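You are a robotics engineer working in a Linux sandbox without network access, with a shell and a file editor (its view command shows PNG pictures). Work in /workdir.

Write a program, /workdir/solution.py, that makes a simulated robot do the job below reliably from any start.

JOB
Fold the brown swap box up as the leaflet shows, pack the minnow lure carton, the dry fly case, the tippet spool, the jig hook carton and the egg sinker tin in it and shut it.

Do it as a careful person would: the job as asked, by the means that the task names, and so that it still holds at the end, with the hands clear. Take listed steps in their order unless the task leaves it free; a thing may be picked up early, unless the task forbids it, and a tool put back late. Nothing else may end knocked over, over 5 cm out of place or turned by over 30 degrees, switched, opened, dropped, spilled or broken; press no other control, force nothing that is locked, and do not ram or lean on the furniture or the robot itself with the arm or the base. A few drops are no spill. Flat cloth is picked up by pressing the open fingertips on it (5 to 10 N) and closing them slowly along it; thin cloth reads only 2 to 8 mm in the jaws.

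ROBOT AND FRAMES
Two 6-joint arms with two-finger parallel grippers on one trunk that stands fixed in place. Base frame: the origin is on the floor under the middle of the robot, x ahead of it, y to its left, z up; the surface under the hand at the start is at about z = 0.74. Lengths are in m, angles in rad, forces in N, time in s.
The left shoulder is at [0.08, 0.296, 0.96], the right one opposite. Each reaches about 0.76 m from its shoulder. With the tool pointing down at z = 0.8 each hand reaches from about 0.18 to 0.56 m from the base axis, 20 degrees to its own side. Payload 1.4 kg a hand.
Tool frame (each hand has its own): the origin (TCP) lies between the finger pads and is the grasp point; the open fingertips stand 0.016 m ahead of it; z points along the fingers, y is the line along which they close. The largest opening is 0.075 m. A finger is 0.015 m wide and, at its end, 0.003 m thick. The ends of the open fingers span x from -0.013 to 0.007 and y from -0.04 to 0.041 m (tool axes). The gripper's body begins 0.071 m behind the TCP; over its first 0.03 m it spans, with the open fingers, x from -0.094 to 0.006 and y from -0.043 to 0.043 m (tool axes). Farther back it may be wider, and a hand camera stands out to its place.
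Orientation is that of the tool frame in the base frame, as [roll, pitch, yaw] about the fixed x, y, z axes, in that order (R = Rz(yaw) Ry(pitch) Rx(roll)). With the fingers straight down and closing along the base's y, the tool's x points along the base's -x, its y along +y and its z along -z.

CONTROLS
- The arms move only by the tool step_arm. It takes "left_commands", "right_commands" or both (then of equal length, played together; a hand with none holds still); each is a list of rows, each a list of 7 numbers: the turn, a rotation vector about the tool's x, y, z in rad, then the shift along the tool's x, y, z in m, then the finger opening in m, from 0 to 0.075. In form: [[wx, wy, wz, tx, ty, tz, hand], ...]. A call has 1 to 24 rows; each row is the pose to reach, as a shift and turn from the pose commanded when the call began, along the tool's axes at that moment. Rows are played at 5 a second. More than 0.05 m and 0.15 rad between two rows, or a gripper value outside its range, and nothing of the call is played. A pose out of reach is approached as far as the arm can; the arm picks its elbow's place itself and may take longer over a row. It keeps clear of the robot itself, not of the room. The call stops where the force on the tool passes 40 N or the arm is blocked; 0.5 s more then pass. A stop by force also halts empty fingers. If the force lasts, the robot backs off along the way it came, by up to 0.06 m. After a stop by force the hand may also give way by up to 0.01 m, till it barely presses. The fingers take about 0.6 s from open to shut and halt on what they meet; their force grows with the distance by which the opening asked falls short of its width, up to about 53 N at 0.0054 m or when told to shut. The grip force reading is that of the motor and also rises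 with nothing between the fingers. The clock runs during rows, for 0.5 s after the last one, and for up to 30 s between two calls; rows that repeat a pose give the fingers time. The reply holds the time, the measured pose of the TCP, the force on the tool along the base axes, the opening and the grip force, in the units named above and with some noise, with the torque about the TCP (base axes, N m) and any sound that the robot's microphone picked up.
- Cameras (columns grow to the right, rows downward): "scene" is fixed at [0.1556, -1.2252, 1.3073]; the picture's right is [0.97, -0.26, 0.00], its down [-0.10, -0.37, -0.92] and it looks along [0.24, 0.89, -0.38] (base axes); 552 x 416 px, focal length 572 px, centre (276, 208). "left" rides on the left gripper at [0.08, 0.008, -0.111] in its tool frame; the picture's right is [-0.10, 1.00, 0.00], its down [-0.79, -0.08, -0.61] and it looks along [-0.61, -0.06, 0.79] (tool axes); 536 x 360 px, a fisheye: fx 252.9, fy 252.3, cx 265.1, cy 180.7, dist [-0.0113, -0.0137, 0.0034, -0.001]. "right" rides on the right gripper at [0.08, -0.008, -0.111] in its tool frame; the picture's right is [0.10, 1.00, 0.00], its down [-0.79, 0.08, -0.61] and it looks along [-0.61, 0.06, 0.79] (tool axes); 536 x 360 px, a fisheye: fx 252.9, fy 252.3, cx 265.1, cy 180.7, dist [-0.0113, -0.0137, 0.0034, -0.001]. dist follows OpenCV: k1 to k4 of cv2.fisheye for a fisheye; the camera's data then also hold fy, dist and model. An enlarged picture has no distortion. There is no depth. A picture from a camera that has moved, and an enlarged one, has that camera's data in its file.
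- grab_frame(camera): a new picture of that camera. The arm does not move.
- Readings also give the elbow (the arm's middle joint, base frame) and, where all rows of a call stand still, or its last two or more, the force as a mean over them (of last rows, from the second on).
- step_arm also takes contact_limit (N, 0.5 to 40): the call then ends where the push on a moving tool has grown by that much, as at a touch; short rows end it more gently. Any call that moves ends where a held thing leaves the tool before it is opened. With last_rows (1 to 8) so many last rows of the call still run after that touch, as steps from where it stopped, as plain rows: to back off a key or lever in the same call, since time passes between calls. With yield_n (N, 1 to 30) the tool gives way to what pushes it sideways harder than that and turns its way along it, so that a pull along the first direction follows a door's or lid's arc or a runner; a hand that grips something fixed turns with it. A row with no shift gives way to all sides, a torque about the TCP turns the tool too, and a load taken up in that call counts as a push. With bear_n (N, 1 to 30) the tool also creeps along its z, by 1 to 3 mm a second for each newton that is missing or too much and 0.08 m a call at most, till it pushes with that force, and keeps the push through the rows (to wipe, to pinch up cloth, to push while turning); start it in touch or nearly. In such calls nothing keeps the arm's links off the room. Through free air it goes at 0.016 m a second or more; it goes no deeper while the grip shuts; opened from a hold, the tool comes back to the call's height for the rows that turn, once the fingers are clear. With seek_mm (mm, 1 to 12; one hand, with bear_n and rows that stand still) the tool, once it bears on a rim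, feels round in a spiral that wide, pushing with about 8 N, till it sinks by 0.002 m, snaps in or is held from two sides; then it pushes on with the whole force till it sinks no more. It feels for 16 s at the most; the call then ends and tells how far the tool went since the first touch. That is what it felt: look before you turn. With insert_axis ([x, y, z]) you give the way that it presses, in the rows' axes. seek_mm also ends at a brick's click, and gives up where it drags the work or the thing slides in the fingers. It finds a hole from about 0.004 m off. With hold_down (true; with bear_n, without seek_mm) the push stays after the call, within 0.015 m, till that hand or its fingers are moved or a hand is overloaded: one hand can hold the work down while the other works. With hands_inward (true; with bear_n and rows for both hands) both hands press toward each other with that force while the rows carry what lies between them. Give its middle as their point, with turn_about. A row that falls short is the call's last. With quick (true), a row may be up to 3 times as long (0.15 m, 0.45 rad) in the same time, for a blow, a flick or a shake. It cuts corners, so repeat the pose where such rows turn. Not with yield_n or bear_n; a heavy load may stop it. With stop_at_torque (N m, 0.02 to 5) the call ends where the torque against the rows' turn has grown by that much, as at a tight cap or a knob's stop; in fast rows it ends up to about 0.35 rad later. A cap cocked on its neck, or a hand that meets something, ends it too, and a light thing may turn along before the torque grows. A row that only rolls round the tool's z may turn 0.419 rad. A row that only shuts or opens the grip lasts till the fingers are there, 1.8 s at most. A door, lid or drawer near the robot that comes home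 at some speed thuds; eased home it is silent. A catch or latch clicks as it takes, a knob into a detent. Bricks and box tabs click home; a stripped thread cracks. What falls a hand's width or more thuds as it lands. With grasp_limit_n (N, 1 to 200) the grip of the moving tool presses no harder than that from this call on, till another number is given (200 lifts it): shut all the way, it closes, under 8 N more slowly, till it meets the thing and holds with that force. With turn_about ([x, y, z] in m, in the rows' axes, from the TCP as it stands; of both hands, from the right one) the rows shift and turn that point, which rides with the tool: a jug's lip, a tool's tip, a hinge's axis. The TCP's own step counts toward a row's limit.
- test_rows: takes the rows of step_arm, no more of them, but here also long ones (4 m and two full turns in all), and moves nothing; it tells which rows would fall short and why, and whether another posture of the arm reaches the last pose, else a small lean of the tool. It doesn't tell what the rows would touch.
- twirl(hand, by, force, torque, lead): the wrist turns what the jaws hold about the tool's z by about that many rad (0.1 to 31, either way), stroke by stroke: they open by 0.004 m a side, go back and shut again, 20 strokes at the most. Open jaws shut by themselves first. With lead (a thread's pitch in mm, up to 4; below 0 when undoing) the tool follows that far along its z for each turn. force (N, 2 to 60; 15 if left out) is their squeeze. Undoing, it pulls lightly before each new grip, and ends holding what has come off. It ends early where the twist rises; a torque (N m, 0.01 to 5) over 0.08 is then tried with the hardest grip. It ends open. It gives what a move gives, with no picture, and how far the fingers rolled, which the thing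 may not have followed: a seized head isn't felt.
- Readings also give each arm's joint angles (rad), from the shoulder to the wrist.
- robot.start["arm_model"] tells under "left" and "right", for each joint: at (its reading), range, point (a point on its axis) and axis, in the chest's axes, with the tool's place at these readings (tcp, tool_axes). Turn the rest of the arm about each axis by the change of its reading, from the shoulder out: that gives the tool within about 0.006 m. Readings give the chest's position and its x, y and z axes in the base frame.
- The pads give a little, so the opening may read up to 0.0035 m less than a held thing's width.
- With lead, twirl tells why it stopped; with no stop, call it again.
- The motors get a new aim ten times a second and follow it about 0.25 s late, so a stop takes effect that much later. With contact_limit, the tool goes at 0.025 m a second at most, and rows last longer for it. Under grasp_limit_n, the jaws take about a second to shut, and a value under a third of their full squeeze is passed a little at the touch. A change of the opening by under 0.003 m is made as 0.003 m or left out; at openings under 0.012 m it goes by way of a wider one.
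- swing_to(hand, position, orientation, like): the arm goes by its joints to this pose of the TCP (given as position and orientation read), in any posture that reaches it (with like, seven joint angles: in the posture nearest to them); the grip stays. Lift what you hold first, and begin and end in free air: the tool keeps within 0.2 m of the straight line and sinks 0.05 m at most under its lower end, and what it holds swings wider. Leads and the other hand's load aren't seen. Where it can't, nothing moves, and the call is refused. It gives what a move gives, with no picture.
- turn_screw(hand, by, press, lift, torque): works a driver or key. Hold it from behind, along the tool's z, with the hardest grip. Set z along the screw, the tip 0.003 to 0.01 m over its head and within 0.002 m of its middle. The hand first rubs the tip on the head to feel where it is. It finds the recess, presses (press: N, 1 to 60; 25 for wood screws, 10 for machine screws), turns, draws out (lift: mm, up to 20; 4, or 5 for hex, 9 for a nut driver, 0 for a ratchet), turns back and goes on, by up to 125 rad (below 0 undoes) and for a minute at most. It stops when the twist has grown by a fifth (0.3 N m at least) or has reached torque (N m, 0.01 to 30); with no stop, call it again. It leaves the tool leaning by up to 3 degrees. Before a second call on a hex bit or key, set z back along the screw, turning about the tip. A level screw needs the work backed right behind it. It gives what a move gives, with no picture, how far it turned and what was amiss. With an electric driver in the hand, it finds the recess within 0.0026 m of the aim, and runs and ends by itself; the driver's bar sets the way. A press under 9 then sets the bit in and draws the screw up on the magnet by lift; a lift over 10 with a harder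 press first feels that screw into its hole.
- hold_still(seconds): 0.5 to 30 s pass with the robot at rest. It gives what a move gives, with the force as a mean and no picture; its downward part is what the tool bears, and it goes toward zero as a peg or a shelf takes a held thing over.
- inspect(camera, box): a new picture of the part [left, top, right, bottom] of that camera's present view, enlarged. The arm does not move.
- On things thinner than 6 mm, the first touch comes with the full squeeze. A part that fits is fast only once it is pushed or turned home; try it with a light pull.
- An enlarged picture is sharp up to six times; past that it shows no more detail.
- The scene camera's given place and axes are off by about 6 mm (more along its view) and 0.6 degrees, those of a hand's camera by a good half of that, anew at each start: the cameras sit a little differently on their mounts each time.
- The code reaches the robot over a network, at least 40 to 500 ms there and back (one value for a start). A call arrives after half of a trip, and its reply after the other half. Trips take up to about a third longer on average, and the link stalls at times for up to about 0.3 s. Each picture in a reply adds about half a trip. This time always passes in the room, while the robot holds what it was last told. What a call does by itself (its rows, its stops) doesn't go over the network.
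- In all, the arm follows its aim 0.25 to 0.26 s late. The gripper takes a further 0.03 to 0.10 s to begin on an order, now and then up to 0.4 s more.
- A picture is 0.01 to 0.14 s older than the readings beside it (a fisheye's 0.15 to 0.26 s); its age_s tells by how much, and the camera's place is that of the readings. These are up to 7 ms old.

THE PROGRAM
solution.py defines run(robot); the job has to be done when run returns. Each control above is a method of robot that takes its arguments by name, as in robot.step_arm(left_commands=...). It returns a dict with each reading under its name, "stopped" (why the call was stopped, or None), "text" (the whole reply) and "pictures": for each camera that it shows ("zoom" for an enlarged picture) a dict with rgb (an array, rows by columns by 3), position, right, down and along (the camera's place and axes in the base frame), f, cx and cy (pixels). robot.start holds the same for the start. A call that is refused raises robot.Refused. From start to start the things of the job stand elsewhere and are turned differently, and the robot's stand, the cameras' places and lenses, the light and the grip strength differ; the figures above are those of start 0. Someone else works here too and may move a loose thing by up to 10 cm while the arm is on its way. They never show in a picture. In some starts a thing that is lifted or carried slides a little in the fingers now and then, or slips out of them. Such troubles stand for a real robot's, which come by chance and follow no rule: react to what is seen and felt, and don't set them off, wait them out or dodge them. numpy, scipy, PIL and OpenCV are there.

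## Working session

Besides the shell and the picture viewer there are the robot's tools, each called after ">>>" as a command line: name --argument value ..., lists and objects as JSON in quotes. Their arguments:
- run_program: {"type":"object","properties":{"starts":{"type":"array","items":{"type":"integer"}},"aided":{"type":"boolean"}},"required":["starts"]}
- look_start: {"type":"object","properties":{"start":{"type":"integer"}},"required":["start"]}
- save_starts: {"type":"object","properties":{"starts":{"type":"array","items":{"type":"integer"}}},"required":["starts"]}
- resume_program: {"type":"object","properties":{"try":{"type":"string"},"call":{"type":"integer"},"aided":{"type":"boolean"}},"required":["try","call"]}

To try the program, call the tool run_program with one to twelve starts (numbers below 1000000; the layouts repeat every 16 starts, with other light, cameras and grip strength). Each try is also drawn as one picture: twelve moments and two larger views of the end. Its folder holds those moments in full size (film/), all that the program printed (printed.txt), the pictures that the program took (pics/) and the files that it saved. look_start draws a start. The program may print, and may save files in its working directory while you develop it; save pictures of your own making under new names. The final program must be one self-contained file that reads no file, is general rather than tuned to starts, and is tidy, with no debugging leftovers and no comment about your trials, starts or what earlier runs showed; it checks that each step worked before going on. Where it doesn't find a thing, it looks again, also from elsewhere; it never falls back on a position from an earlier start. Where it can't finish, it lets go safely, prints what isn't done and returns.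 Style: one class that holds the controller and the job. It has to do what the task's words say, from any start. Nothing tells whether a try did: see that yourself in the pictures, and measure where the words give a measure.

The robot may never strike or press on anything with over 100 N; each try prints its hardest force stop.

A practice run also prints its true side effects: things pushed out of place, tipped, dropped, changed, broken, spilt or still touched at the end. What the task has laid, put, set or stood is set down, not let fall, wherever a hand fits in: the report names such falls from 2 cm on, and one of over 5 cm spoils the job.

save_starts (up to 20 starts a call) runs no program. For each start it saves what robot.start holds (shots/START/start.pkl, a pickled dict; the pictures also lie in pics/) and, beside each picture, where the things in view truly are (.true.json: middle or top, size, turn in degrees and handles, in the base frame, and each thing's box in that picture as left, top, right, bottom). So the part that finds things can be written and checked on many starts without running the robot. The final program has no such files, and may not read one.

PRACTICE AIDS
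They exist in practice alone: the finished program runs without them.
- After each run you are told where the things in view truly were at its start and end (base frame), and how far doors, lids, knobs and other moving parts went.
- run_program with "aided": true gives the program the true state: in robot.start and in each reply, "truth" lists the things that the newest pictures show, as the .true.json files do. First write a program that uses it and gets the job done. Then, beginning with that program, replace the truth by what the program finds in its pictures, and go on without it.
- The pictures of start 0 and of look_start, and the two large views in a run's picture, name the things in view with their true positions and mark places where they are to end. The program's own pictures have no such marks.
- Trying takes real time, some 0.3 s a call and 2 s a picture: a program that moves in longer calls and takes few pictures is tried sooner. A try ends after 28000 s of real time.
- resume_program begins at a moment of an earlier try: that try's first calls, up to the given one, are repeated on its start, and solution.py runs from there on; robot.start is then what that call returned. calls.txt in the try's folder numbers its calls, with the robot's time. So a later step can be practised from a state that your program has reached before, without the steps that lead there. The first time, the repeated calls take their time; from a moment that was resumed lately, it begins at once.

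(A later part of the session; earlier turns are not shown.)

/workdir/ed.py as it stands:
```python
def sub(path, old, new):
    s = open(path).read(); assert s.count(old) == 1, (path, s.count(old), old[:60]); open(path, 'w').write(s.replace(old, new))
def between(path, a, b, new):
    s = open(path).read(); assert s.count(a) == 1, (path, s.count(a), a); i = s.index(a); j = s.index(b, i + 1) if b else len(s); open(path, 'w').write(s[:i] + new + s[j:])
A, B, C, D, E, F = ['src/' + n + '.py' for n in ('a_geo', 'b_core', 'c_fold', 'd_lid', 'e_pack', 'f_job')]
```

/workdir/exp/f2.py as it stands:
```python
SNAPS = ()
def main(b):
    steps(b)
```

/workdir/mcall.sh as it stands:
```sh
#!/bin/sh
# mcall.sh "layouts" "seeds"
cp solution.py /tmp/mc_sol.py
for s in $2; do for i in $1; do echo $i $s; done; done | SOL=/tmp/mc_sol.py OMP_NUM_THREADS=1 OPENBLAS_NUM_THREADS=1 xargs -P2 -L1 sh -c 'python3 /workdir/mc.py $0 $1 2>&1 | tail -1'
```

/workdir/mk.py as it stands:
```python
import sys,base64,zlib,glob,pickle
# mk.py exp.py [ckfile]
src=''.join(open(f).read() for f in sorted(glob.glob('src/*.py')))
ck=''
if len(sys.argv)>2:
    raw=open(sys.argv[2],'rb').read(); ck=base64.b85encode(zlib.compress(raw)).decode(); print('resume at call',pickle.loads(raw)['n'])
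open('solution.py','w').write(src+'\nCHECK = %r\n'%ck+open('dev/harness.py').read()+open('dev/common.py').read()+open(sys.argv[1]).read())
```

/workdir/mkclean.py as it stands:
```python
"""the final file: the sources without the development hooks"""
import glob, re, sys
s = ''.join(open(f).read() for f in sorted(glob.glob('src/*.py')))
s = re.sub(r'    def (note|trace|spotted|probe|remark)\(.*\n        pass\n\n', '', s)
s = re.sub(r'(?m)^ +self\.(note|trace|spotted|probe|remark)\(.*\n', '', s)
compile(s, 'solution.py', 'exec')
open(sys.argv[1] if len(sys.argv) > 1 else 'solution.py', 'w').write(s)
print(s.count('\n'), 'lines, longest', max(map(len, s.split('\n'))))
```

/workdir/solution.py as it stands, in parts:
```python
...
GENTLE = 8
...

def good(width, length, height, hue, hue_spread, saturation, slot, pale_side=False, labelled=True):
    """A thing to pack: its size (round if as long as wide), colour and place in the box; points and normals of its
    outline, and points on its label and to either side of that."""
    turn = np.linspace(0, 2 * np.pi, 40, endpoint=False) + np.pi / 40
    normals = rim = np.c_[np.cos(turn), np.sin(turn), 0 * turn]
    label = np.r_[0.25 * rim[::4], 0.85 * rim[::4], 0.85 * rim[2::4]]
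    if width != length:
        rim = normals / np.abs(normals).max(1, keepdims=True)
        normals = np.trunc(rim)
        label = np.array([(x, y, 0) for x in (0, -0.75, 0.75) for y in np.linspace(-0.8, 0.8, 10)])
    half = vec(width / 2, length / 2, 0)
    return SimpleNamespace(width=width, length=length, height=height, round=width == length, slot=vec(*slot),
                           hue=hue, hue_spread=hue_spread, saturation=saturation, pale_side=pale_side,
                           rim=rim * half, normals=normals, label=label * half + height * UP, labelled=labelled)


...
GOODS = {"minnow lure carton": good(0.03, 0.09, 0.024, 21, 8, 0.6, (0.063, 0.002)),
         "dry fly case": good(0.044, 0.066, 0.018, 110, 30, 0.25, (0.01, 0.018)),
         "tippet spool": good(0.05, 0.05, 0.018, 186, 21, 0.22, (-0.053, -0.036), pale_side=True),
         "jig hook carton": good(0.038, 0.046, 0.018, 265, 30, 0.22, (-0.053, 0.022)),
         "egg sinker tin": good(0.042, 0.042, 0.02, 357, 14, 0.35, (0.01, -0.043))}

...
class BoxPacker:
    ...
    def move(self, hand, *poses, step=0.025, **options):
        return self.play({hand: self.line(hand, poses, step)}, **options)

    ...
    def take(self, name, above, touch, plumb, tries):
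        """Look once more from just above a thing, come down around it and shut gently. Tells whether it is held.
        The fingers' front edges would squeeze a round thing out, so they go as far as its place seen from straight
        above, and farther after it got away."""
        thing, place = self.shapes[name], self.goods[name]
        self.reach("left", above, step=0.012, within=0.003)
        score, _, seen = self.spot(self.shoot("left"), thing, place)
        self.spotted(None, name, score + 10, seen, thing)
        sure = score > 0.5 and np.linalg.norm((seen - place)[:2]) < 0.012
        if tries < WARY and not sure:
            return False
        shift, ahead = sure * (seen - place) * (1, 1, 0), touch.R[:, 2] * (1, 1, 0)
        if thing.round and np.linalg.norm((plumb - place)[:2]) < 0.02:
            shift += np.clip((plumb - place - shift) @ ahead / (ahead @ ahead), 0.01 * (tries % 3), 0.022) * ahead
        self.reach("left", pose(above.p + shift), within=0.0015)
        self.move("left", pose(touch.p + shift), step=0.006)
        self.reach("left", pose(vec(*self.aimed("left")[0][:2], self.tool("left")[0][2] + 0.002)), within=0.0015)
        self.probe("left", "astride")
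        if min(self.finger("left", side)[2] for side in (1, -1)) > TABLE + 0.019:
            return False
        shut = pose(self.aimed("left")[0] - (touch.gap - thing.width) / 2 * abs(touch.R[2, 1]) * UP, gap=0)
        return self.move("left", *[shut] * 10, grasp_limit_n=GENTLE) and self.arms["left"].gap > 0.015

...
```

View /workdir/v/packed_073.jpg

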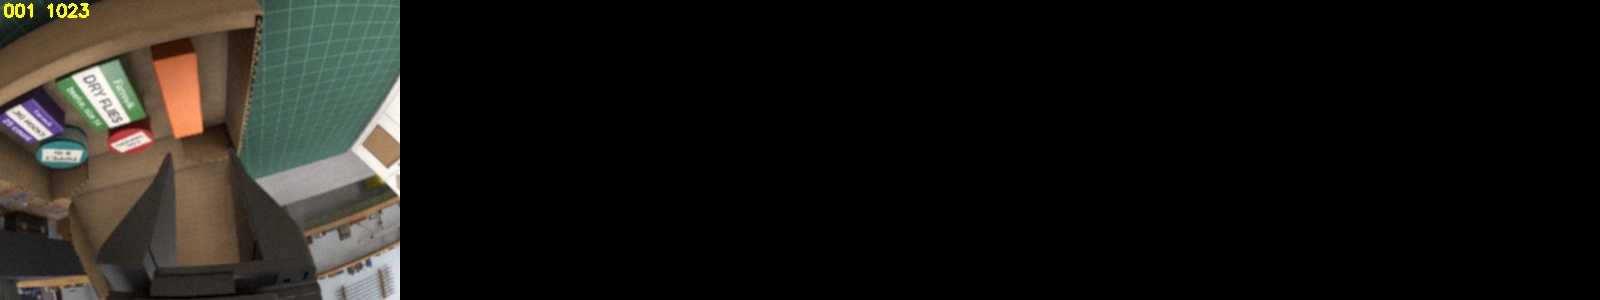

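```bash
cd /workdir && for s in 160014 160030 160046 160013; do echo == $s; awk '/===== pack/,/===== shut/' runs/072_start$s/log.txt | grep -E "STOP| grasp | astride | laid |egg si" | grep -E -A4 "egg si 1[01]" | grep -v "^--" | cut -c1-165; done; awk '/===== pack/,/===== shut/' runs/072_start160030/log.txt | grep STOP | cut -c1-600; grep -n "left the tool" -B3 -A22 src/b_core.py | head -80
```

```text
== 160014
  spot 771 l egg si 10.83  [-122.  250.]
# 784 astride left t 1485.7 tip [-123.6  245.2   11.1] miss [-1.7  1.4 -1.5] [ 0.4  0.5 -0. ] F [0.2 0.2 0.6] gap 0.07 grip 0.1
# 785 grasp left t 1488.5 tip [-122.3  247.9   13.2] miss [0.3 3.6 0.5] [-0.4  0.2  0.8] F [ 0.6 -0.4  1. ] gap 0.0433 grip 7.5
# 786 STOP stopped in row 3 (left hand): the held thing left the tool; the commanded pose is now the 
  spot 792 l egg si 0.94  [-125.  247.]
  spot 835 l egg si 10.80  [-120.  249.]
# 841 astride left t 1556.7 tip [-119.4  243.9   10.9] miss [ 1.   0.1 -0.9] [ 0.  -0.1  0. ] F [-4.5  1.9  1.4] gap 0.07 grip 0.1
# 842 grasp left t 1559.4 tip [-126.5  240.9   10.8] miss [-6.8 -0.3 -1.1] [ 0.1  0.8 -0.7] F [ 2.7  0.4 -0.4] gap 0.0439 grip 8.9
# 843 STOP stopped in row 3 (left hand): the held thing left the tool; the commanded pose is now the 
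  spot 849 l egg si 0.94  [-125.  246.]
  spot 895 l egg si 10.80  [-122.  249.]
# 904 astride left t 1639.7 tip [-119.7  239.2   13. ] miss [ 2.4 -0.2  1.1] [-0.3 -0.4  0.2] F [-2.1  0.4 -3.3] gap 0.07 grip 0.1
# 905 grasp left t 1643.0 tip [-122.3  238.5   10.4] miss [-0.4 -0.  -1.6] [0.4 0.6 0.1] F [-1.1  1.2  0.3] gap 0.0451 grip 6.8
# 915 laid left t 1659.1 tip [ 16.2 -48.2  18.7] miss [ 4.2 -6.8 16.6] [-1.9 -0.5 -0.2] F [-2.5  4.5  4.2] gap 0.0449 grip 5.8
  spot 919 l egg si 0.92  [ 17. -40.]
== 160030
  spot 817 l egg si 10.80  [-122.  258.]
# 826 astride left t 1550.0 tip [-121.5  251.6   13.1] miss [ 0.9 -0.4 -0.3] [-0.1 -0.3 -0.1] F [ 4.5 -2.5 -1.4] gap 0.0696 grip 0.0
# 827 grasp left t 1552.8 tip [-122.8  251.8   14. ] miss [-0.4  0.2  0.6] [0.  0.3 0.2] F [-1.4  0.5  0. ] gap 0.0432 grip 8.6
# 828 STOP stopped in row 3 (left hand): the held thing left the tool; the commanded pose is now the 
  spot 834 l egg si 0.89  [-128.  252.]
  spot 843 l egg si 10.78  [-117.  256.]
# 851 astride left t 1583.1 tip [-117.8  250.4   14. ] miss [-0.2  0.2  0.2] [-0.1 -0.  -0. ] F [-0.3 -1.4  2.7] gap 0.0696 grip 0.0
# 852 grasp left t 1586.4 tip [-120.1  249.8   11.6] miss [-2.6  0.4 -2.2] [0.4 0.5 0.1] F [-1.2  0.9  3.2] gap 0.0451 grip 6.8
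# 853 STOP stopped in row 3 (left hand): the held thing left the tool; the commanded pose is now the 
  spot 859 l egg si 0.89  [-124.  253.]
  spot 869 l egg si 10.76  [-119.  257.]
# 882 astride left t 1622.5 tip [-119.4  246.4   14.2] miss [ 0.1 -0.3  0.3] [-0.1  0.   0. ] F [-2.9  1.2  0.4] gap 0.0701 grip 0.0
# 883 grasp left t 1625.8 tip [-118.5  246.4   11.4] miss [ 0.9 -0.6 -2.5] [-0.1 -0.7 -0.4] F [1.6 0.4 1.2] gap 0.0451 grip 6.2
# 893 laid left t 1641.9 tip [ 14.9 -47.1  19.2] miss [ 3.2 -5.6 17.1] [-1.9 -0.7 -0.2] F [-3.   3.5  3.6] gap 0.0451 grip 6.7
  spot 897 l egg si 0.91  [ 21. -45.]
== 160046
  spot 747 l egg si 10.80  [-126.  253.]
# 756 astride left t 1369.8 tip [-128.1  245.4   12.4] miss [-2.2 -0.2 -0.6] [ 0.   0.1 -0.3] F [-3.2  1.2  1.6] gap 0.0699 grip 0.0
# 757 grasp left t 1372.4 tip [-127.6  246.3   11.8] miss [-1.5  0.5 -1.2] [0.2 0.4 0.2] F [-4.1  1.8  1.1] gap 0.044 grip 11.0
# 758 STOP stopped in row 3 (left hand): the held thing left the tool; the commanded pose is now the 
  spot 764 l egg si 0.90  [-128.  249.]
  spot 806 l egg si 10.77  [-122.  255.]
# 815 astride left t 1444.1 tip [-123.8  246.7   14. ] miss [-2.2 -0.3  1.2] [-0.2  0.1 -0. ] F [ 5.4 -2.5 -2.9] gap 0.0699 grip 0.0
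# 816 grasp left t 1446.7 tip [-122.7  248.4   11.2] miss [-0.8  1.1 -1.6] [0.5 0.6 0.1] F [-1.4  0.2  1.8] gap 0.0437 grip 9.3
# 817 STOP stopped in row 3 (left hand): the held thing left the tool; the commanded pose is now the 
  spot 823 l egg si 0.89  [-125.  249.]
  spot 834 l egg si 10.78  [-124.  253.]
# 844 astride left t 1477.2 tip [-124.6  242.2   11.3] miss [-0.7 -0.2 -1. ] [ 0.2  0.1 -0.1] F [ 2.7 -1.8 -4. ] gap 0.0699 grip 0.1
# 845 grasp left t 1480.3 tip [-125.5  243.9   10.7] miss [-1.2  1.7 -1.6] [0.2 0.  0. ] F [ 1.3 -1.3  0. ] gap 0.0451 grip 5.9
# 854 laid left t 1494.3 tip [ 12.9 -48.5  19.6] miss [ 3.7 -7.1 17.6] [-2.  -1.   0.2] F [-0.4  0.   5.1] gap 0.0448 grip 5.9
  spot 858 l egg si 0.93  [ 13. -45.]
== 160013
  spot 668 l egg si 10.83  [-171.  290.]
# 674 astride left t 1182.6 tip [-171.4  289.9   12. ] miss [-0.8  0.2 -0.7] [ 0.2 -0.  -0.1] F [-2.  -0.9 -4.3] gap 0.0699 grip 0.1
# 675 grasp left t 1185.1 tip [-168.5  290.5   14.9] miss [1.8 0.2 2.1] [ 0.1 -0.1  0.5] F [2.  0.5 0. ] gap 0.0406 grip 10.0
# 676 STOP stopped in row 3 (left hand): the held thing left the tool; the commanded pose is now the 
  spot 682 l egg si 0.82  [-163.  286.]
  spot 691 l egg si 10.81  [-164.  290.]
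# 699 astride left t 1211.7 tip [-163.4  281.8   14.1] miss [ 0.2 -0.4  0.8] [ 0.1 -0.2 -0. ] F [-1.  -0.3 -1.2] gap 0.0696 grip 0.1
# 700 grasp left t 1214.8 tip [-161.9  281.5   11.2] miss [ 1.5 -0.9 -2.1] [-0.1 -0.1 -0.2] F [-2.9 -0.4 -0.2] gap 0.0409 grip 6.5
# 710 laid left t 1229.8 tip [ 10.1 -48.4  13.8] miss [-0.8 -5.3 11.7] [-0.9 -0.3 -0.1] F [1.4 0.9 4.6] gap 0.0409 grip 6.5
  spot 714 l egg si 0.88  [ 13. -47.]
# 828 STOP stopped in row 3 (left hand): the held thing left the tool; the commanded pose is now the 
# 853 STOP stopped in row 3 (left hand): the held thing left the tool; the commanded pose is now the 
```

```bash
cd /workdir; awk '/===== pack/,/===== shut/' runs/072_start160009/log.txt | grep -E "STOP| grasp | astride | aside | laid |dry fl|jig ho" | cut -c1-150; echo; awk '/===== pack/,/===== shut/' runs/072_start160046/log.txt | grep -E "STOP| grasp | astride | aside | laid |dry fl" | cut -c1-150 | head -12; grep -n "left the tool\|swing_to" src/*.py
```

```text
  spot 616 l dry fl 0.86  [-21. 313.]
  spot 616 l jig ho 0.85  [-38. 221.]
  spot 619 l dry fl 0.75  [-17. 307.]
# 644 astride left t 1267.0 tip [ 60.4 257.1  10.6] miss [ 0.3  0.5 -1.3] [0.1 0.1 0.1] F [-0.7 -0.6  0.7] gap 0.058 grip 0.0
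# 645 grasp left t 1270.3 tip [ 56.4 257.8  10.1] miss [-3.8  1.3 -1.8] [-0.3  0.2  0.2] F [ 3.8 -1.3  0.3] gap 0.0295 grip 7.7
# 654 laid left t 1284.4 tip [66.2  1.7 11. ] miss [ 3.2 -0.2  8.9] [-0.5 -0.4  0.4] F [ 0.3 -1.2  3.5] gap 0.0295 grip 7.8
  spot 661 l dry fl 0.44  [-13. 306.]
  spot 664 l dry fl 0.82  [-16. 313.]
  spot 669 l dry fl 10.30  [-15. 310.]
# 669 grasp left t 1305.8 tip [-15.  313.9  35.6] miss [ 0.8  0.7 -0.4] [-0.1 -0.2 -0. ] F [ 0.   0.2 -2.9] gap 0.0724 grip 0.1
  spot 673 l dry fl 0.33  [-13. 313.]
  spot 676 l dry fl 0.80  [-16. 313.]
# 694 astride left t 1337.4 tip [-172.7  366.     8.7] miss [-0.3 -0.1 -1. ] [-0.1  0.1  0. ] F [ 2.9 -1.8 -2.6] gap 0.075 grip 0.1
# 695 grasp left t 1340.1 tip [-168.8  361.5   10.7] miss [ 2.4 -3.4  1.3] [-0.5 -0.7  0.1] F [0.7 0.2 0.2] gap 0.0521 grip 5.7
# 703 laid left t 1355.7 tip [-51.1 -50.6  21.4] miss [  2.  -14.6  19.4] [-3.2 -1.6 -0.5] F [-1.3  2.1  4.5] gap 0.0519 grip 4.9
  spot 710 l jig ho 0.31  [-30. 221.]
  spot 713 l jig ho 0.74  [-31. 222.]
  spot 719 l jig ho 10.67  [-117.  236.]
# 719 grasp left t 1375.0 tip [-30.4 220.3  37.1] miss [ 0.7 -1.6  0.9] [-0.1 -0.2 -0.2] F [ 0.6 -0.9 -2.3] gap 0.0659 grip 0.1
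  spot 723 l jig ho 0.67  [-117.  235.]
# 739 astride left t 1398.9 tip [-183.4  203.    12.5] miss [-1.1  0.3  0.9] [ 0.2  0.3 -0. ] F [-0.4  1.7 -2.1] gap 0.0699 grip 0.1
# 740 grasp left t 1402.2 tip [-181.8  203.5   11.2] miss [ 0.3  1.  -0.5] [-0.1 -0.1  0. ] F [-0.7 -2.   0.7] gap 0.0412 grip 7.2
  spot 770 l dry fl 0.92  [-45. 287.]
  spot 770 l jig ho -0.76  [-136.  192.]
  spot 773 l dry fl 0.29  [131.  90.]
  spot 773 l jig ho 0.11  [-130.  193.]
  spot 776 l dry fl 0.90  [-36. 285.]
  spot 776 l jig ho 0.29  [-132.  183.]
  spot 777 s jig ho 0.76  [-134.  187.]
  spot 780 l jig ho 0.55  [-135.  185.]
  spot 783 l jig ho 0.90  [-135.  191.]
  spot 786 l dry fl 0.48  [-44. 281.]
  spot 789 l dry fl 0.86  [-45. 284.]
  spot 793 l dry fl 10.39  [-41. 282.]
# 793 grasp left t 1521.6 tip [-45.4 283.9  34.7] miss [-0.3 -0.3 -1.4] [ 0.1 -0.2 -0. ] F [-0.2 -0.5  1.7] gap 0.072 grip 0.1
  spot 797 l dry fl 0.45  [-44. 281.]
  spot 800 l dry fl 0.84  [-45. 284.]
  spot 803 l jig ho 0.43  [-133.  191.]
  spot 806 l jig ho 0.71  [-132.  193.]
  spot 810 l jig ho 10.31  [-131.  192.]
# 810 grasp left t 1543.1 tip [-133.9  194.4   34.3] miss [-1.8  1.4 -1.8] [0.4 0.2 0. ] F [-0.4 -0.7  2.2] gap 0.0659 grip 0.0
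  spot 814 l jig ho 0.35  [-133.  192.]
  spot 817 l jig ho 0.69  [-132.  193.]
# 835 astride left t 1573.7 tip [-192.  141.   19.] miss [ 0.5 -0.5  1.2] [ 0.1 -0.2  0. ] F [-0.7  1.7 -1. ] gap 0.0699 grip 0.1
# 836 grasp left t 1576.9 tip [-194.   141.9   12.7] miss [-1.5  0.9 -5.2] [ 0.   0.2 -0. ] F [-0.5 -0.2  0.7] gap 0.0452 grip 7.2
# 843 laid left t 1589.6 tip [ 12.1 -44.2  10.4] miss [-1.1 -1.   8.4] [-0.1 -0.1 -0.3] F [-3.8  7.   4.6] gap 0.0452 grip 6.6
  spot 850 l dry fl 0.47  [-42. 282.]
  spot 853 l dry fl 0.84  [-42. 286.]
  spot 859 l dry fl 10.38  [-39. 281.]
# 859 grasp left t 1610.4 tip [-43.3 285.5  35.2] miss [-1.3 -0.2 -0.8] [0.  0.3 0.2] F [ 0.6 -0.5 -3.2] gap 0.072 grip 0.1
  spot 863 l dry fl 0.44  [-41. 278.]
  spot 866 l dry fl 0.84  [-44. 285.]
  spot 869 l jig ho 0.36  [-132.  193.]
  spot 872 l jig ho 0.68  [-132.  193.]
  spot 879 l jig ho 10.31  [-131.  190.]
# 879 grasp left t 1634.5 tip [-134.8  194.8   33.8] miss [-2.2  2.4 -2.3] [ 0.5  0.4 -0.1] F [0.2 1.1 0.4] gap 0.0659 grip 0.0
  spot 883 l jig ho 0.32  [-132.  192.]
  spot 886 l jig ho 0.68  [-132.  193.]
  spot 889 l dry fl 0.44  [-40. 280.]
  spot 892 l dry fl 0.86  [-42. 284.]
  spot 899 l dry fl 10.41  [-40. 282.]
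# 908 astride left t 1668.0 tip [-41.8 284.3  12. ] miss [ 0.5  0.4 -0.2] [-0.2  0.1  0.1] F [ 0.4 -0.4 -1.3] gap 0.072 grip 0.1
# 909 grasp left t 1671.2 tip [-47.5 283.8  10.5] miss [-5.3  0.8 -1.9] [ 0.1  0.7 -0.3] F [ 1.6 -0.2  0.4] gap 0.0439 grip 7.5
# 918 laid left t 1685.6 tip [ 8.2 18.1  6.1] miss [-1.8  0.4  4. ] [ 0.2  0.3 -0. ] F [-2.9  3.8  4.6] gap 0.0439 grip 6.9
  spot 922 l dry fl 0.86  [ 7. 20.]
  spot 925 l jig ho 0.33  [-131.  193.]
  spot 928 l jig ho 0.70  [-132.  193.]
  spot 935 l jig ho 10.31  [-130.  192.]
# 942 astride left t 1714.5 tip [-132.6  192.8   10.9] miss [-1.   0.1 -0.7] [0.1 0.  0.1] F [-1.2  1.6 -2.2] gap 0.0657 grip 0.0
# 943 grasp left t 1717.7 tip [-132.1  192.4   12.1] miss [-0.6 -0.3  0.4] [-0.1  0.1 -0.3] F [ 0.7 -0.2 -0.7] gap 0.0374 grip 7.5
# 952 laid left t 1731.2 tip [-55.6  22.4   7.1] miss [0.4 0.3 5. ] [ 0.  0. -0.] F [-1.   0.6  3.8] gap 0.0374 grip 7.6
  spot 956 l jig ho 0.40  [-55.  22.]
  spot 959 l jig ho 0.61  [-57.  22.]
  spot 961 l dry fl 0.82  [13. 21.]
  spot 961 l jig ho 0.61  [-57.  22.]

  spot 619 l dry fl 0.92  [ 36. 308.]
  spot 622 l dry fl 0.94  [ 34. 307.]
# 645 astride left t 1233.3 tip [124.2 284.1  20.9] miss [-0.8  1.  -0.7] [0.1 0.4 0.2] F [ 0.4  0.3 -0.4] gap 0.0575 grip 0.2
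# 646 grasp left t 1236.0 tip [126.4 282.1  18. ] miss [ 0.6 -1.5  1.6] [-0.7 -0.8 -0.3] F [1.1 0.2 3.9] gap 0.0332 grip 10.7
# 653 laid left t 1247.9 tip [67.1 -0.9 17. ] miss [ 2.8 -4.  15.1] [-1.3 -1.1  0.1] F [-2.1  2.4  4.7] gap 0.0324 grip 7.0
  spot 660 l dry fl 0.74  [ 30. 311.]
  spot 663 l dry fl 0.76  [ 35. 311.]
  spot 667 l dry fl 10.62  [112. 286.]
# 667 grasp left t 1263.6 tip [ 34.1 312.1  35.9] miss [-0.2  1.2 -1.1] [ 0.1  0.  -0.2] F [-6.   1.5  0.4] gap 0.0716 grip 0.0
  spot 671 l dry fl 0.67  [115. 284.]
# 691 astride left t 1290.3 tip [-21.6 199.   11.1] miss [-0.  -0.9 -0. ] [-0.2 -0.2  0. ] F [ 5.9 -3.4 -0.9] gap 0.0745 grip 0.0
# 692 grasp left t 1293.0 tip [-22.9 200.6  10.2] miss [-0.8  1.1 -1. ] [-0.   0.2 -0.1] F [-1.5  0.7  1.9] gap 0.0491 grip 8.1
src/b_core.py:227:            arm.in_step = self.heed(self.robot.swing_to(
```

```bash
cd /workdir && cat > /tmp/e.py <<'EOF'
from ed import *
sub(A,'''def good(width, length, height, hue, hue_spread, saturation, slot, pale_side=False, labelled=True):
    """A thing to pack: its size (round if as long as wide), colour and place in the box; points and normals of its
    outline, and points on its label and to either side of that."""
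''','''def good(width, length, height, hue, hue_spread, saturation, slot, pale_side=False, labelled=True, squeeze=GENTLE):
    """A thing to pack: its size (round if as long as wide), colour, place in the box and the grip that it takes;
    points and normals of its outline, and points on its label and to either side of that."""
''')
sub(A,'''saturation=saturation, pale_side=pale_side,
''','''saturation=saturation, pale_side=pale_side, squeeze=squeeze,
''')
sub(A,'''357, 14, 0.35, (0.01, -0.043))}''','''357, 14, 0.35, (0.01, -0.043), squeeze=2 * GENTLE)}''')
sub(E,'''        return self.move("left", *[shut] * 10, grasp_limit_n=GENTLE) and self.arms["left"].gap > 0.015''',
'''        return self.move("left", *[shut] * 10, grasp_limit_n=GOODS[name].squeeze) and self.arms["left"].gap > 0.015''')
EOF
PYTHONPATH=. python3 /tmp/e.py; grep -n GENTLE src/*.py | cut -c1-140; python3 mk.py exp/f2.py; time sh mcall.sh "14 1" "1"; python3 mkclean.py; grep -n "self\.\(note\|trace\|spotted\|probe\|remark\)\|open(\|pickle" solution.py; python3 -c "import solution; print('ok')"; cp solution.py bak/solution_074.py; cp -r src bak/src_074
```

```text
src/a_geo.py:27:GENTLE = 8
src/a_geo.py:232:def good(width, length, height, hue, hue_spread, saturation, slot, pale_side=False, labelled=True, squeeze=GENTLE):
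src/a_geo.py:259:         "egg sinker tin": good(0.042, 0.042, 0.02, 357, 14, 0.35, (0.01, -0.043), squeeze=2 * GENTLE)}
1 1 OK  464  | 
14 1 OK  525  | 
2373 lines, longest 120
ok
real	0m26.831s
user	0m48.551s
sys	0m1.051s
```

>>> run_program --starts '[320014,320030,320013,320001,320000,320003,320005,320006,320008,320010,320012,320015]'

```text
start 320014: the program ran to its end; ended at 1632 s after 931 calls; force stops 1, the hardest at 42 N; side effects: none; picture: runs/074_start320014/film.png
truly, at the start (base frame, m): brown swap box middle [0.45, -0.29, 0.741], turned -180.0 degrees; minnow lure carton middle [0.566, 0.007, 0.76], turned -100.0 degrees; brown swap box inside top [0.45, -0.292, 0.743], turned -180.0 degrees; dry fly case middle [0.488, 0.06, 0.757], turned -100.0 degrees; tippet spool middle [0.401, -0.023, 0.757], turned 109.0 degrees; jig hook carton middle [0.473, -0.031, 0.757], turned -100.0 degrees; egg sinker tin middle [0.313, 0.052, 0.755], turned 3.0 degrees; brown swap box right side middle [0.327, -0.29, 0.741], turned to 0.0 degrees (shut 90.0, open 0.0); brown swap box right front ear middle [0.327, -0.185, 0.741], turned to -0.0 degrees (shut 90.0, open 0.0); brown swap box right back ear middle [0.327, -0.393, 0.741], turned to 0.0 degrees (shut 90.0, open 0.0); brown swap box front wall middle [0.45, -0.187, 0.741], turned to -0.0 degrees (shut 90.0, open 0.0); brown swap box wall top middle [0.45, -0.162, 0.741], turned to -0.0 degrees (shut 90.0, open 0.0); brown swap box inner wall middle [0.45, -0.138, 0.741], turned to 0.0 degrees (shut 90.0, open 0.0); brown swap box back wall middle [0.45, -0.394, 0.741], turned to -0.0 degrees (shut 90.0, open 0.0); brown swap box right lid wing middle [0.337, -0.494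, 0.741], turned to 0.0 degrees (shut 90.0, open 0.0); brown swap box left side middle [0.573, -0.29, 0.741], turned to 0.0 degrees (shut 90.0, open 0.0)
truly, at the end (base frame, m): brown swap box middle [0.35, -0.215, 0.741], turned 162.0 degrees; brown swap box inside top [0.35, -0.216, 0.743], turned 162.0 degrees; brown swap box back wall middle [0.325, -0.293, 0.763], turned to 87.0 degrees (shut 90.0, open 0.0); brown swap box left back ear middle [0.4, -0.313, 0.763], turned to 89.4 degrees (shut 90.0, open 0.0); brown swap box right back ear middle [0.252, -0.265, 0.763], turned to 89.3 degrees (shut 90.0, open 0.0); brown swap box lid middle [0.348, -0.221, 0.784], turned to 93.0 degrees (shut 90.0, open 0.0); brown swap box left lid wing middle [0.442, -0.249, 0.768], turned to 88.3 degrees (shut 90.0, open 0.0); brown swap box left side middle [0.447, -0.246, 0.763], turned to 89.1 degrees (shut 90.0, open 0.0); brown swap box right lid wing middle [0.256, -0.189, 0.768], turned to 87.9 degrees (shut 90.0, open 0.0); brown swap box right side middle [0.254, -0.183, 0.763], turned to 89.1 degrees (shut 90.0, open 0.0); brown swap box wall top middle [0.375, -0.14, 0.785], turned to 80.6 degrees (shut 90.0, open 0.0); brown swap box lid flap middle [0.372, -0.148, 0.767], turned to 86.4 degrees (shut 90.0, open 0.0); brown swap box inner wall middle [0.373, -0.144, 0.765], turned to 98.3 degrees (shut 90.0, open 0.0); brown swap box front wall middle [0.376, -0.137, 0.763], turned to 89.4 degrees (shut 90.0, open 0.0); brown swap box right front ear middle [0.304, -0.117, 0.763], turned to 89.5 degrees (shut 90.0, open 0.0)
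truly, parts that move: brown swap box right side turns from 90 (shut) to 0 (open) degrees: 0 at the start, 0 to 139.4 on the way, 89.1 at the end; brown swap box right front ear turns from 90 (shut) to 0 (open) degrees: -0 at the start, -10.6 to 158.9 on the way, 89.5 at the end; brown swap box right back ear turns from 90 (shut) to 0 (open) degrees: 0 at the start, -10.6 to 147.5 on the way, 89.3 at the end; brown swap box front wall turns from 90 (shut) to 0 (open) degrees: -0 at the start, -1.4 to 91 on the way, 89.4 at the end; brown swap box wall top turns from 90 (shut) to 0 (open) degrees: -0 at the start, -0.1 to 94.8 on the way, 80.6 at the end; brown swap box inner wall turns from 90 (shut) to 0 (open) degrees: 0 at the start, 0 to 106.8 on the way, 98.3 at the end; brown swap box back wall turns from 90 (shut) to 0 (open) degrees: -0 at the start, -0.3 to 90.6 on the way, 87 at the end; brown swap box right lid wing turns from 90 (shut) to 0 (open) degrees: 0 at the start, 0 to 147.5 on the way, 87.9 at the end
The box is folded, packed and shut.

start 320030: the program ran to its end; ended at 1863 s after 978 calls; force stops 1, the hardest at 42 N; side effects: none; picture: runs/074_start320030/film.png
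truly, at the start (base frame, m): brown swap box middle [0.45, -0.29, 0.741], turned -180.0 degrees; minnow lure carton middle [0.566, 0.007, 0.76], turned -100.0 degrees; brown swap box inside top [0.45, -0.292, 0.743], turned -180.0 degrees; dry fly case middle [0.488, 0.06, 0.757], turned -100.0 degrees; tippet spool middle [0.401, -0.023, 0.757], turned 109.0 degrees; jig hook carton middle [0.473, -0.031, 0.757], turned -100.0 degrees; egg sinker tin middle [0.313, 0.052, 0.755], turned 3.0 degrees; brown swap box right side middle [0.327, -0.29, 0.741], turned to 0.0 degrees (shut 90.0, open 0.0); brown swap box right back ear middle [0.327, -0.393, 0.741], turned to 0.0 degrees (shut 90.0, open 0.0); brown swap box right front ear middle [0.327, -0.185, 0.741], turned to -0.0 degrees (shut 90.0, open 0.0); brown swap box back wall middle [0.45, -0.394, 0.741], turned to -0.0 degrees (shut 90.0, open 0.0); brown swap box front wall middle [0.45, -0.187, 0.741], turned to -0.0 degrees (shut 90.0, open 0.0); swap goods board middle [0.462, 0.024, 0.744], turned -100.0 degrees; brown swap box wall top middle [0.45, -0.162, 0.741], turned to -0.0 degrees (shut 90.0, open 0.0); brown swap box inner wall middle [0.45, -0.138, 0.741], turned to 0.0 degrees (shut 90.0, open 0.0); brown swap box right lid wing middle [0.337, -0.494, 0.741], turned to 0.0 degrees (shut 90.0, open 0.0)
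truly, at the end (base frame, m): brown swap box middle [0.351, -0.22, 0.741], turned 161.0 degrees; brown swap box inside top [0.35, -0.221, 0.743], turned 161.0 degrees; brown swap box back wall middle [0.325, -0.298, 0.763], turned to 87.1 degrees (shut 90.0, open 0.0); brown swap box right back ear middle [0.253, -0.269, 0.763], turned to 89.3 degrees (shut 90.0, open 0.0); brown swap box lid middle [0.349, -0.226, 0.783], turned to 93.7 degrees (shut 90.0, open 0.0); brown swap box left side middle [0.447, -0.252, 0.763], turned to 89.3 degrees (shut 90.0, open 0.0); brown swap box right lid wing middle [0.257, -0.193, 0.767], turned to 87.4 degrees (shut 90.0, open 0.0); brown swap box right side middle [0.255, -0.187, 0.763], turned to 89.5 degrees (shut 90.0, open 0.0); brown swap box wall top middle [0.376, -0.145, 0.785], turned to 80.8 degrees (shut 90.0, open 0.0); brown swap box lid flap middle [0.373, -0.153, 0.765], turned to 85.8 degrees (shut 90.0, open 0.0); brown swap box inner wall middle [0.375, -0.149, 0.765], turned to 98.2 degrees (shut 90.0, open 0.0); brown swap box front wall middle [0.377, -0.142, 0.763], turned to 89.4 degrees (shut 90.0, open 0.0); brown swap box right front ear middle [0.305, -0.121, 0.763], turned to 89.5 degrees (shut 90.0, open 0.0)
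truly, parts that move: brown swap box right side turns from 90 (shut) to 0 (open) degrees: 0 at the start, 0 to 139.8 on the way, 89.5 at the end; brown swap box right back ear turns from 90 (shut) to 0 (open) degrees: 0 at the start, -11.3 to 146.3 on the way, 89.3 at the end; brown swap box right front ear turns from 90 (shut) to 0 (open) degrees: -0 at the start, -11.3 to 160.5 on the way, 89.5 at the end; brown swap box back wall turns from 90 (shut) to 0 (open) degrees: -0 at the start, -0.3 to 90.6 on the way, 87.1 at the end; brown swap box front wall turns from 90 (shut) to 0 (open) degrees: -0 at the start, -0.3 to 90.9 on the way, 89.4 at the end; brown swap box wall top turns from 90 (shut) to 0 (open) degrees: -0 at the start, -0 to 95.9 on the way, 80.8 at the end; brown swap box inner wall turns from 90 (shut) to 0 (open) degrees: 0 at the start, 0 to 106.3 on the way, 98.2 at the end; brown swap box right lid wing turns from 90 (shut) to 0 (open) degrees: 0 at the start, 0 to 148.4 on the way, 87.4 at the end
The box is folded, packed and shut.

start 320013: the program ran to its end; ended at 1466 s after 766 calls; force stops 0; side effects: none; picture: runs/074_start320013/film.png
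truly, at the start (base frame, m): brown swap box middle [0.45, -0.14, 0.741], turned -180.0 degrees; minnow lure carton middle [0.564, 0.178, 0.76], turned -90.0 degrees; brown swap box inside top [0.45, -0.142, 0.743], turned -180.0 degrees; dry fly case middle [0.479, 0.217, 0.757], turned -90.0 degrees; tippet spool middle [0.342, 0.274, 0.756], turned -146.0 degrees; jig hook carton middle [0.48, 0.125, 0.757], turned -90.0 degrees; egg sinker tin middle [0.314, 0.184, 0.757], turned -112.0 degrees; brown swap box right front ear middle [0.327, -0.035, 0.741], turned to -0.0 degrees (shut 90.0, open 0.0); brown swap box right side middle [0.327, -0.14, 0.741], turned to 0.0 degrees (shut 90.0, open 0.0); brown swap box right back ear middle [0.327, -0.243, 0.741], turned to 0.0 degrees (shut 90.0, open 0.0); brown swap box front wall middle [0.45, -0.037, 0.741], turned to -0.0 degrees (shut 90.0, open 0.0); swap goods board middle [0.459, 0.177, 0.744], turned -90.0 degrees; brown swap box wall top middle [0.45, -0.012, 0.741], turned to -0.0 degrees (shut 90.0, open 0.0); brown swap box inner wall middle [0.45, 0.012, 0.741], turned to 0.0 degrees (shut 90.0, open 0.0); brown swap box back wall middle [0.45, -0.244, 0.741], turned to -0.0 degrees (shut 90.0, open 0.0); brown swap box right lid wing middle [0.337, -0.344, 0.741], turned to 0.0 degrees (shut 90.0, open 0.0)
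truly, at the end (base frame, m): brown swap box middle [0.411, -0.105, 0.741], turned -179.0 degrees; brown swap box inside top [0.412, -0.107, 0.743], turned -179.0 degrees; brown swap box right back ear middle [0.335, -0.184, 0.763], turned to 89.3 degrees (shut 90.0, open 0.0); brown swap box back wall middle [0.413, -0.188, 0.763], turned to 87.0 degrees (shut 90.0, open 0.0); swap goods board middle [0.46, 0.177, 0.744], turned -89.0 degrees; brown swap box right lid wing middle [0.314, -0.11, 0.768], turned to 87.4 degrees (shut 90.0, open 0.0); brown swap box lid middle [0.412, -0.112, 0.785], turned to 92.9 degrees (shut 90.0, open 0.0); brown swap box right side middle [0.31, -0.106, 0.763], turned to 89.6 degrees (shut 90.0, open 0.0)
truly, parts that move: brown swap box right front ear turns from 90 (shut) to 0 (open) degrees: -0 at the start, -5.3 to 154.7 on the way, 89.5 at the end; brown swap box right side turns from 90 (shut) to 0 (open) degrees: 0 at the start, 0 to 136.9 on the way, 89.6 at the end; brown swap box right back ear turns from 90 (shut) to 0 (open) degrees: 0 at the start, -5.3 to 154.5 on the way, 89.3 at the end; brown swap box front wall turns from 90 (shut) to 0 (open) degrees: -0 at the start, -0.4 to 90.9 on the way, 89.3 at the end; brown swap box wall top turns from 90 (shut) to 0 (open) degrees: -0 at the start, -0 to 97 on the way, 83.3 at the end; brown swap box inner wall turns from 90 (shut) to 0 (open) degrees: 0 at the start, 0 to 108.1 on the way, 95.7 at the end; brown swap box back wall turns from 90 (shut) to 0 (open) degrees: -0 at the start, -0.2 to 90.7 on the way, 87 at the end; brown swap box right lid wing turns from 90 (shut) to 0 (open) degrees: 0 at the start, -0.9 to 146.2 on the way, 87.4 at the end
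The box is folded, packed and shut.

start 320001: the program ran to its end; ended at 1853 s after 849 calls; force stops 1, the hardest at 40 N; side effects: none; picture: runs/074_start320001/film.png
truly, at the start (base frame, m): brown swap box middle [0.5, -0.24, 0.741], turned -180.0 degrees; minnow lure carton middle [0.605, 0.08, 0.76], turned -90.0 degrees; brown swap box inside top [0.5, -0.242, 0.743], turned -180.0 degrees; dry fly case middle [0.52, 0.12, 0.757], turned -90.0 degrees; tippet spool middle [0.373, 0.18, 0.756], turned 121.0 degrees; jig hook carton middle [0.52, 0.028, 0.757], turned -90.0 degrees; egg sinker tin middle [0.409, 0.077, 0.758], turned -174.0 degrees; brown swap box right front ear middle [0.377, -0.135, 0.741], turned to -0.0 degrees (shut 90.0, open 0.0); brown swap box right side middle [0.377, -0.24, 0.741], turned to 0.0 degrees (shut 90.0, open 0.0); brown swap box front wall middle [0.5, -0.137, 0.741], turned to -0.0 degrees (shut 90.0, open 0.0); brown swap box wall top middle [0.5, -0.112, 0.741], turned to -0.0 degrees (shut 90.0, open 0.0); brown swap box inner wall middle [0.5, -0.088, 0.741], turned to 0.0 degrees (shut 90.0, open 0.0); brown swap box right back ear middle [0.377, -0.343, 0.741], turned to 0.0 degrees (shut 90.0, open 0.0); swap goods board middle [0.5, 0.08, 0.744], turned -90.0 degrees; brown swap box back wall middle [0.5, -0.344, 0.741], turned to -0.0 degrees (shut 90.0, open 0.0); brown swap box left front ear middle [0.623, -0.135, 0.741], turned to -0.0 degrees (shut 90.0, open 0.0)
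truly, at the end (base frame, m): brown swap box middle [0.39, -0.168, 0.741], turned 173.0 degrees; brown swap box inside top [0.389, -0.17, 0.743], turned 173.0 degrees; brown swap box back wall middle [0.38, -0.251, 0.763], turned to 87.0 degrees (shut 90.0, open 0.0); brown swap box right back ear middle [0.304, -0.237, 0.762], turned to 89.4 degrees (shut 90.0, open 0.0); brown swap box lid middle [0.389, -0.176, 0.785], turned to 92.7 degrees (shut 90.0, open 0.0); brown swap box right lid wing middle [0.292, -0.161, 0.768], turned to 87.9 degrees (shut 90.0, open 0.0); brown swap box right side middle [0.289, -0.157, 0.763], turned to 91.4 degrees (shut 90.0, open 0.0); brown swap box left side middle [0.491, -0.18, 0.763], turned to 89.1 degrees (shut 90.0, open 0.0); brown swap box wall top middle [0.399, -0.09, 0.785], turned to 81.2 degrees (shut 90.0, open 0.0); brown swap box lid flap middle [0.398, -0.099, 0.768], turned to 86.7 degrees (shut 90.0, open 0.0); brown swap box inner wall middle [0.398, -0.094, 0.764], turned to 97.7 degrees (shut 90.0, open 0.0); brown swap box front wall middle [0.399, -0.087, 0.763], turned to 89.4 degrees (shut 90.0, open 0.0)
truly, parts that move: brown swap box right front ear turns from 90 (shut) to 0 (open) degrees: -0 at the start, -11.5 to 157.8 on the way, 89.6 at the end; brown swap box right side turns from 90 (shut) to 0 (open) degrees: 0 at the start, 0 to 139.8 on the way, 91.4 at the end; brown swap box front wall turns from 90 (shut) to 0 (open) degrees: -0 at the start, -1.4 to 91 on the way, 89.4 at the end; brown swap box wall top turns from 90 (shut) to 0 (open) degrees: -0 at the start, -0.2 to 98.5 on the way, 81.2 at the end; brown swap box inner wall turns from 90 (shut) to 0 (open) degrees: 0 at the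 start, 0 to 108.7 on the way, 97.7 at the end; brown swap box right back ear turns from 90 (shut) to 0 (open) degrees: 0 at the start, -11.5 to 153.9 on the way, 89.4 at the end; brown swap box back wall turns from 90 (shut) to 0 (open) degrees: -0 at the start, -0 to 90.6 on the way, 87 at the end; brown swap box left front ear turns from 90 (shut) to 0 (open) degrees: -0 at the start, -29.9 to 152.8 on the way, 89.5 at the end
The box is folded, packed and shut.

start 320000: the program ran to its end; ended at 1255 s after 701 calls; force stops 0; side effects: none; picture: runs/074_start320000/film.png
truly, at the start (base frame, m): brown swap box middle [0.45, -0.14, 0.741], turned -180.0 degrees; minnow lure carton middle [0.56, 0.167, 0.76], turned -90.0 degrees; brown swap box inside top [0.45, -0.142, 0.743], turned -180.0 degrees; dry fly case middle [0.475, 0.208, 0.757], turned -90.0 degrees; tippet spool middle [0.34, 0.192, 0.757], turned 95.0 degrees; jig hook carton middle [0.474, 0.116, 0.757], turned -90.0 degrees; egg sinker tin middle [0.4, 0.103, 0.758], turned 77.0 degrees; swap goods board middle [0.455, 0.168, 0.744], turned -90.0 degrees; brown swap box right side middle [0.327, -0.14, 0.741], turned to 0.0 degrees (shut 90.0, open 0.0); brown swap box right front ear middle [0.327, -0.035, 0.741], turned to -0.0 degrees (shut 90.0, open 0.0); brown swap box right back ear middle [0.327, -0.243, 0.741], turned to 0.0 degrees (shut 90.0, open 0.0); brown swap box inner wall middle [0.45, 0.012, 0.741], turned to 0.0 degrees (shut 90.0, open 0.0); brown swap box front wall middle [0.45, -0.037, 0.741], turned to -0.0 degrees (shut 90.0, open 0.0); brown swap box wall top middle [0.45, -0.012, 0.741], turned to -0.0 degrees (shut 90.0, open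 0.0); brown swap box back wall middle [0.45, -0.244, 0.741], turned to -0.0 degrees (shut 90.0, open 0.0); brown swap box right lid wing middle [0.337, -0.344, 0.741], turned to 0.0 degrees (shut 90.0, open 0.0)
truly, at the end (base frame, m): brown swap box middle [0.415, -0.098, 0.741], turned -180.0 degrees; brown swap box inside top [0.415, -0.099, 0.743], turned -180.0 degrees; brown swap box right back ear middle [0.338, -0.177, 0.763], turned to 89.3 degrees (shut 90.0, open 0.0); swap goods board middle [0.455, 0.168, 0.744], turned -90.0 degrees; brown swap box back wall middle [0.415, -0.18, 0.763], turned to 87.0 degrees (shut 90.0, open 0.0); brown swap box right lid wing middle [0.317, -0.103, 0.768], turned to 87.5 degrees (shut 90.0, open 0.0); brown swap box lid middle [0.415, -0.105, 0.784], turned to 93.0 degrees (shut 90.0, open 0.0); brown swap box right side middle [0.313, -0.098, 0.763], turned to 89.3 degrees (shut 90.0, open 0.0)
truly, parts that move: brown swap box right side turns from 90 (shut) to 0 (open) degrees: 0 at the start, 0 to 139.9 on the way, 89.3 at the end; brown swap box right front ear turns from 90 (shut) to 0 (open) degrees: -0 at the start, -11.6 to 155.5 on the way, 89.5 at the end; brown swap box right back ear turns from 90 (shut) to 0 (open) degrees: 0 at the start, -11.6 to 152.6 on the way, 89.3 at the end; brown swap box inner wall turns from 90 (shut) to 0 (open) degrees: 0 at the start, 0 to 106.8 on the way, 95.9 at the end; brown swap box front wall turns from 90 (shut) to 0 (open) degrees: -0 at the start, -0.7 to 91 on the way, 89.4 at the end; brown swap box wall top turns from 90 (shut) to 0 (open) degrees: -0 at the start, -0 to 97.3 on the way, 83.1 at the end; brown swap box back wall turns from 90 (shut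) to 0 (open) degrees: -0 at the start, -0 to 90.6 on the way, 87 at the end; brown swap box right lid wing turns from 90 (shut) to 0 (open) degrees: 0 at the start, -0.3 to 146.7 on the way, 87.5 at the end
The box is folded, packed and shut.

start 320003: the program ran to its end; ended at 1548 s after 747 calls; force stops 1, the hardest at 40 N; side effects: none; picture: runs/074_start320003/film.png
truly, at the start (base frame, m): brown swap box middle [0.45, -0.19, 0.741], turned -180.0 degrees; minnow lure carton middle [0.561, 0.119, 0.76], turned -93.0 degrees; brown swap box inside top [0.45, -0.192, 0.743], turned -180.0 degrees; dry fly case middle [0.478, 0.162, 0.757], turned -93.0 degrees; tippet spool middle [0.322, 0.183, 0.757], turned 52.0 degrees; jig hook carton middle [0.473, 0.071, 0.757], turned -93.0 degrees; egg sinker tin middle [0.357, 0.037, 0.758], turned 130.0 degrees; swap goods board middle [0.456, 0.123, 0.744], turned -93.0 degrees; brown swap box right front ear middle [0.327, -0.085, 0.741], turned to -0.0 degrees (shut 90.0, open 0.0); brown swap box right side middle [0.327, -0.19, 0.741], turned to 0.0 degrees (shut 90.0, open 0.0); brown swap box front wall middle [0.45, -0.087, 0.741], turned to -0.0 degrees (shut 90.0, open 0.0); brown swap box right back ear middle [0.327, -0.293, 0.741], turned to 0.0 degrees (shut 90.0, open 0.0); brown swap box wall top middle [0.45, -0.062, 0.741], turned to -0.0 degrees (shut 90.0, open 0.0); brown swap box inner wall middle [0.45, -0.038, 0.741], turned to 0.0 degrees (shut 90.0, open 0.0); brown swap box back wall middle [0.45, -0.294, 0.741], turned to -0.0 degrees (shut 90.0, open 0.0); brown swap box right lid wing middle [0.337, -0.394, 0.741], turned to 0.0 degrees (shut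 90.0, open 0.0)
truly, at the end (base frame, m): brown swap box middle [0.389, -0.199, 0.741], turned 162.0 degrees; brown swap box inside top [0.388, -0.2, 0.743], turned 162.0 degrees; brown swap box back wall middle [0.363, -0.277, 0.763], turned to 87.0 degrees (shut 90.0, open 0.0); brown swap box right back ear middle [0.291, -0.249, 0.763], turned to 89.4 degrees (shut 90.0, open 0.0); brown swap box lid middle [0.387, -0.206, 0.785], turned to 92.8 degrees (shut 90.0, open 0.0); brown swap box right lid wing middle [0.295, -0.172, 0.768], turned to 87.6 degrees (shut 90.0, open 0.0); brown swap box left side middle [0.486, -0.231, 0.763], turned to 89.1 degrees (shut 90.0, open 0.0); brown swap box right side middle [0.293, -0.167, 0.763], turned to 90.2 degrees (shut 90.0, open 0.0); brown swap box wall top middle [0.414, -0.124, 0.785], turned to 81.8 degrees (shut 90.0, open 0.0); swap goods board middle [0.456, 0.123, 0.744], turned -93.0 degrees; brown swap box lid flap middle [0.411, -0.132, 0.768], turned to 86.6 degrees (shut 90.0, open 0.0); brown swap box inner wall middle [0.412, -0.128, 0.764], turned to 97.2 degrees (shut 90.0, open 0.0); brown swap box front wall middle [0.415, -0.121, 0.763], turned to 89.4 degrees (shut 90.0, open 0.0); brown swap box right front ear middle [0.343, -0.101, 0.763], turned to 89.6 degrees (shut 90.0, open 0.0)
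truly, parts that move: brown swap box right front ear turns from 90 (shut) to 0 (open) degrees: -0 at the start, -14 to 158.9 on the way, 89.6 at the end; brown swap box right side turns from 90 (shut) to 0 (open) degrees: 0 at the start, 0 to 141.1 on the way, 90.2 at the end; brown swap box front wall turns from 90 (shut) to 0 (open) degrees: -0 at the start, -1.1 to 91 on the way, 89.4 at the end; brown swap box right back ear turns from 90 (shut) to 0 (open) degrees: 0 at the start, -14 to 153.5 on the way, 89.4 at the end; brown swap box wall top turns from 90 (shut) to 0 (open) degrees: -0 at the start, -0 to 97.3 on the way, 81.8 at the end; brown swap box inner wall turns from 90 (shut) to 0 (open) degrees: 0 at the start, 0 to 106.8 on the way, 97.2 at the end; brown swap box back wall turns from 90 (shut) to 0 (open) degrees: -0 at the start, -0 to 90.7 on the way, 87 at the end; brown swap box right lid wing turns from 90 (shut) to 0 (open) degrees: 0 at the start, -0.5 to 147 on the way, 87.6 at the end
The box is folded, packed and shut.

start 320005: the program ran to its end; ended at 1444 s after 845 calls; force stops 1, the hardest at 96 N; side effects: none; picture: runs/074_start320005/film.png
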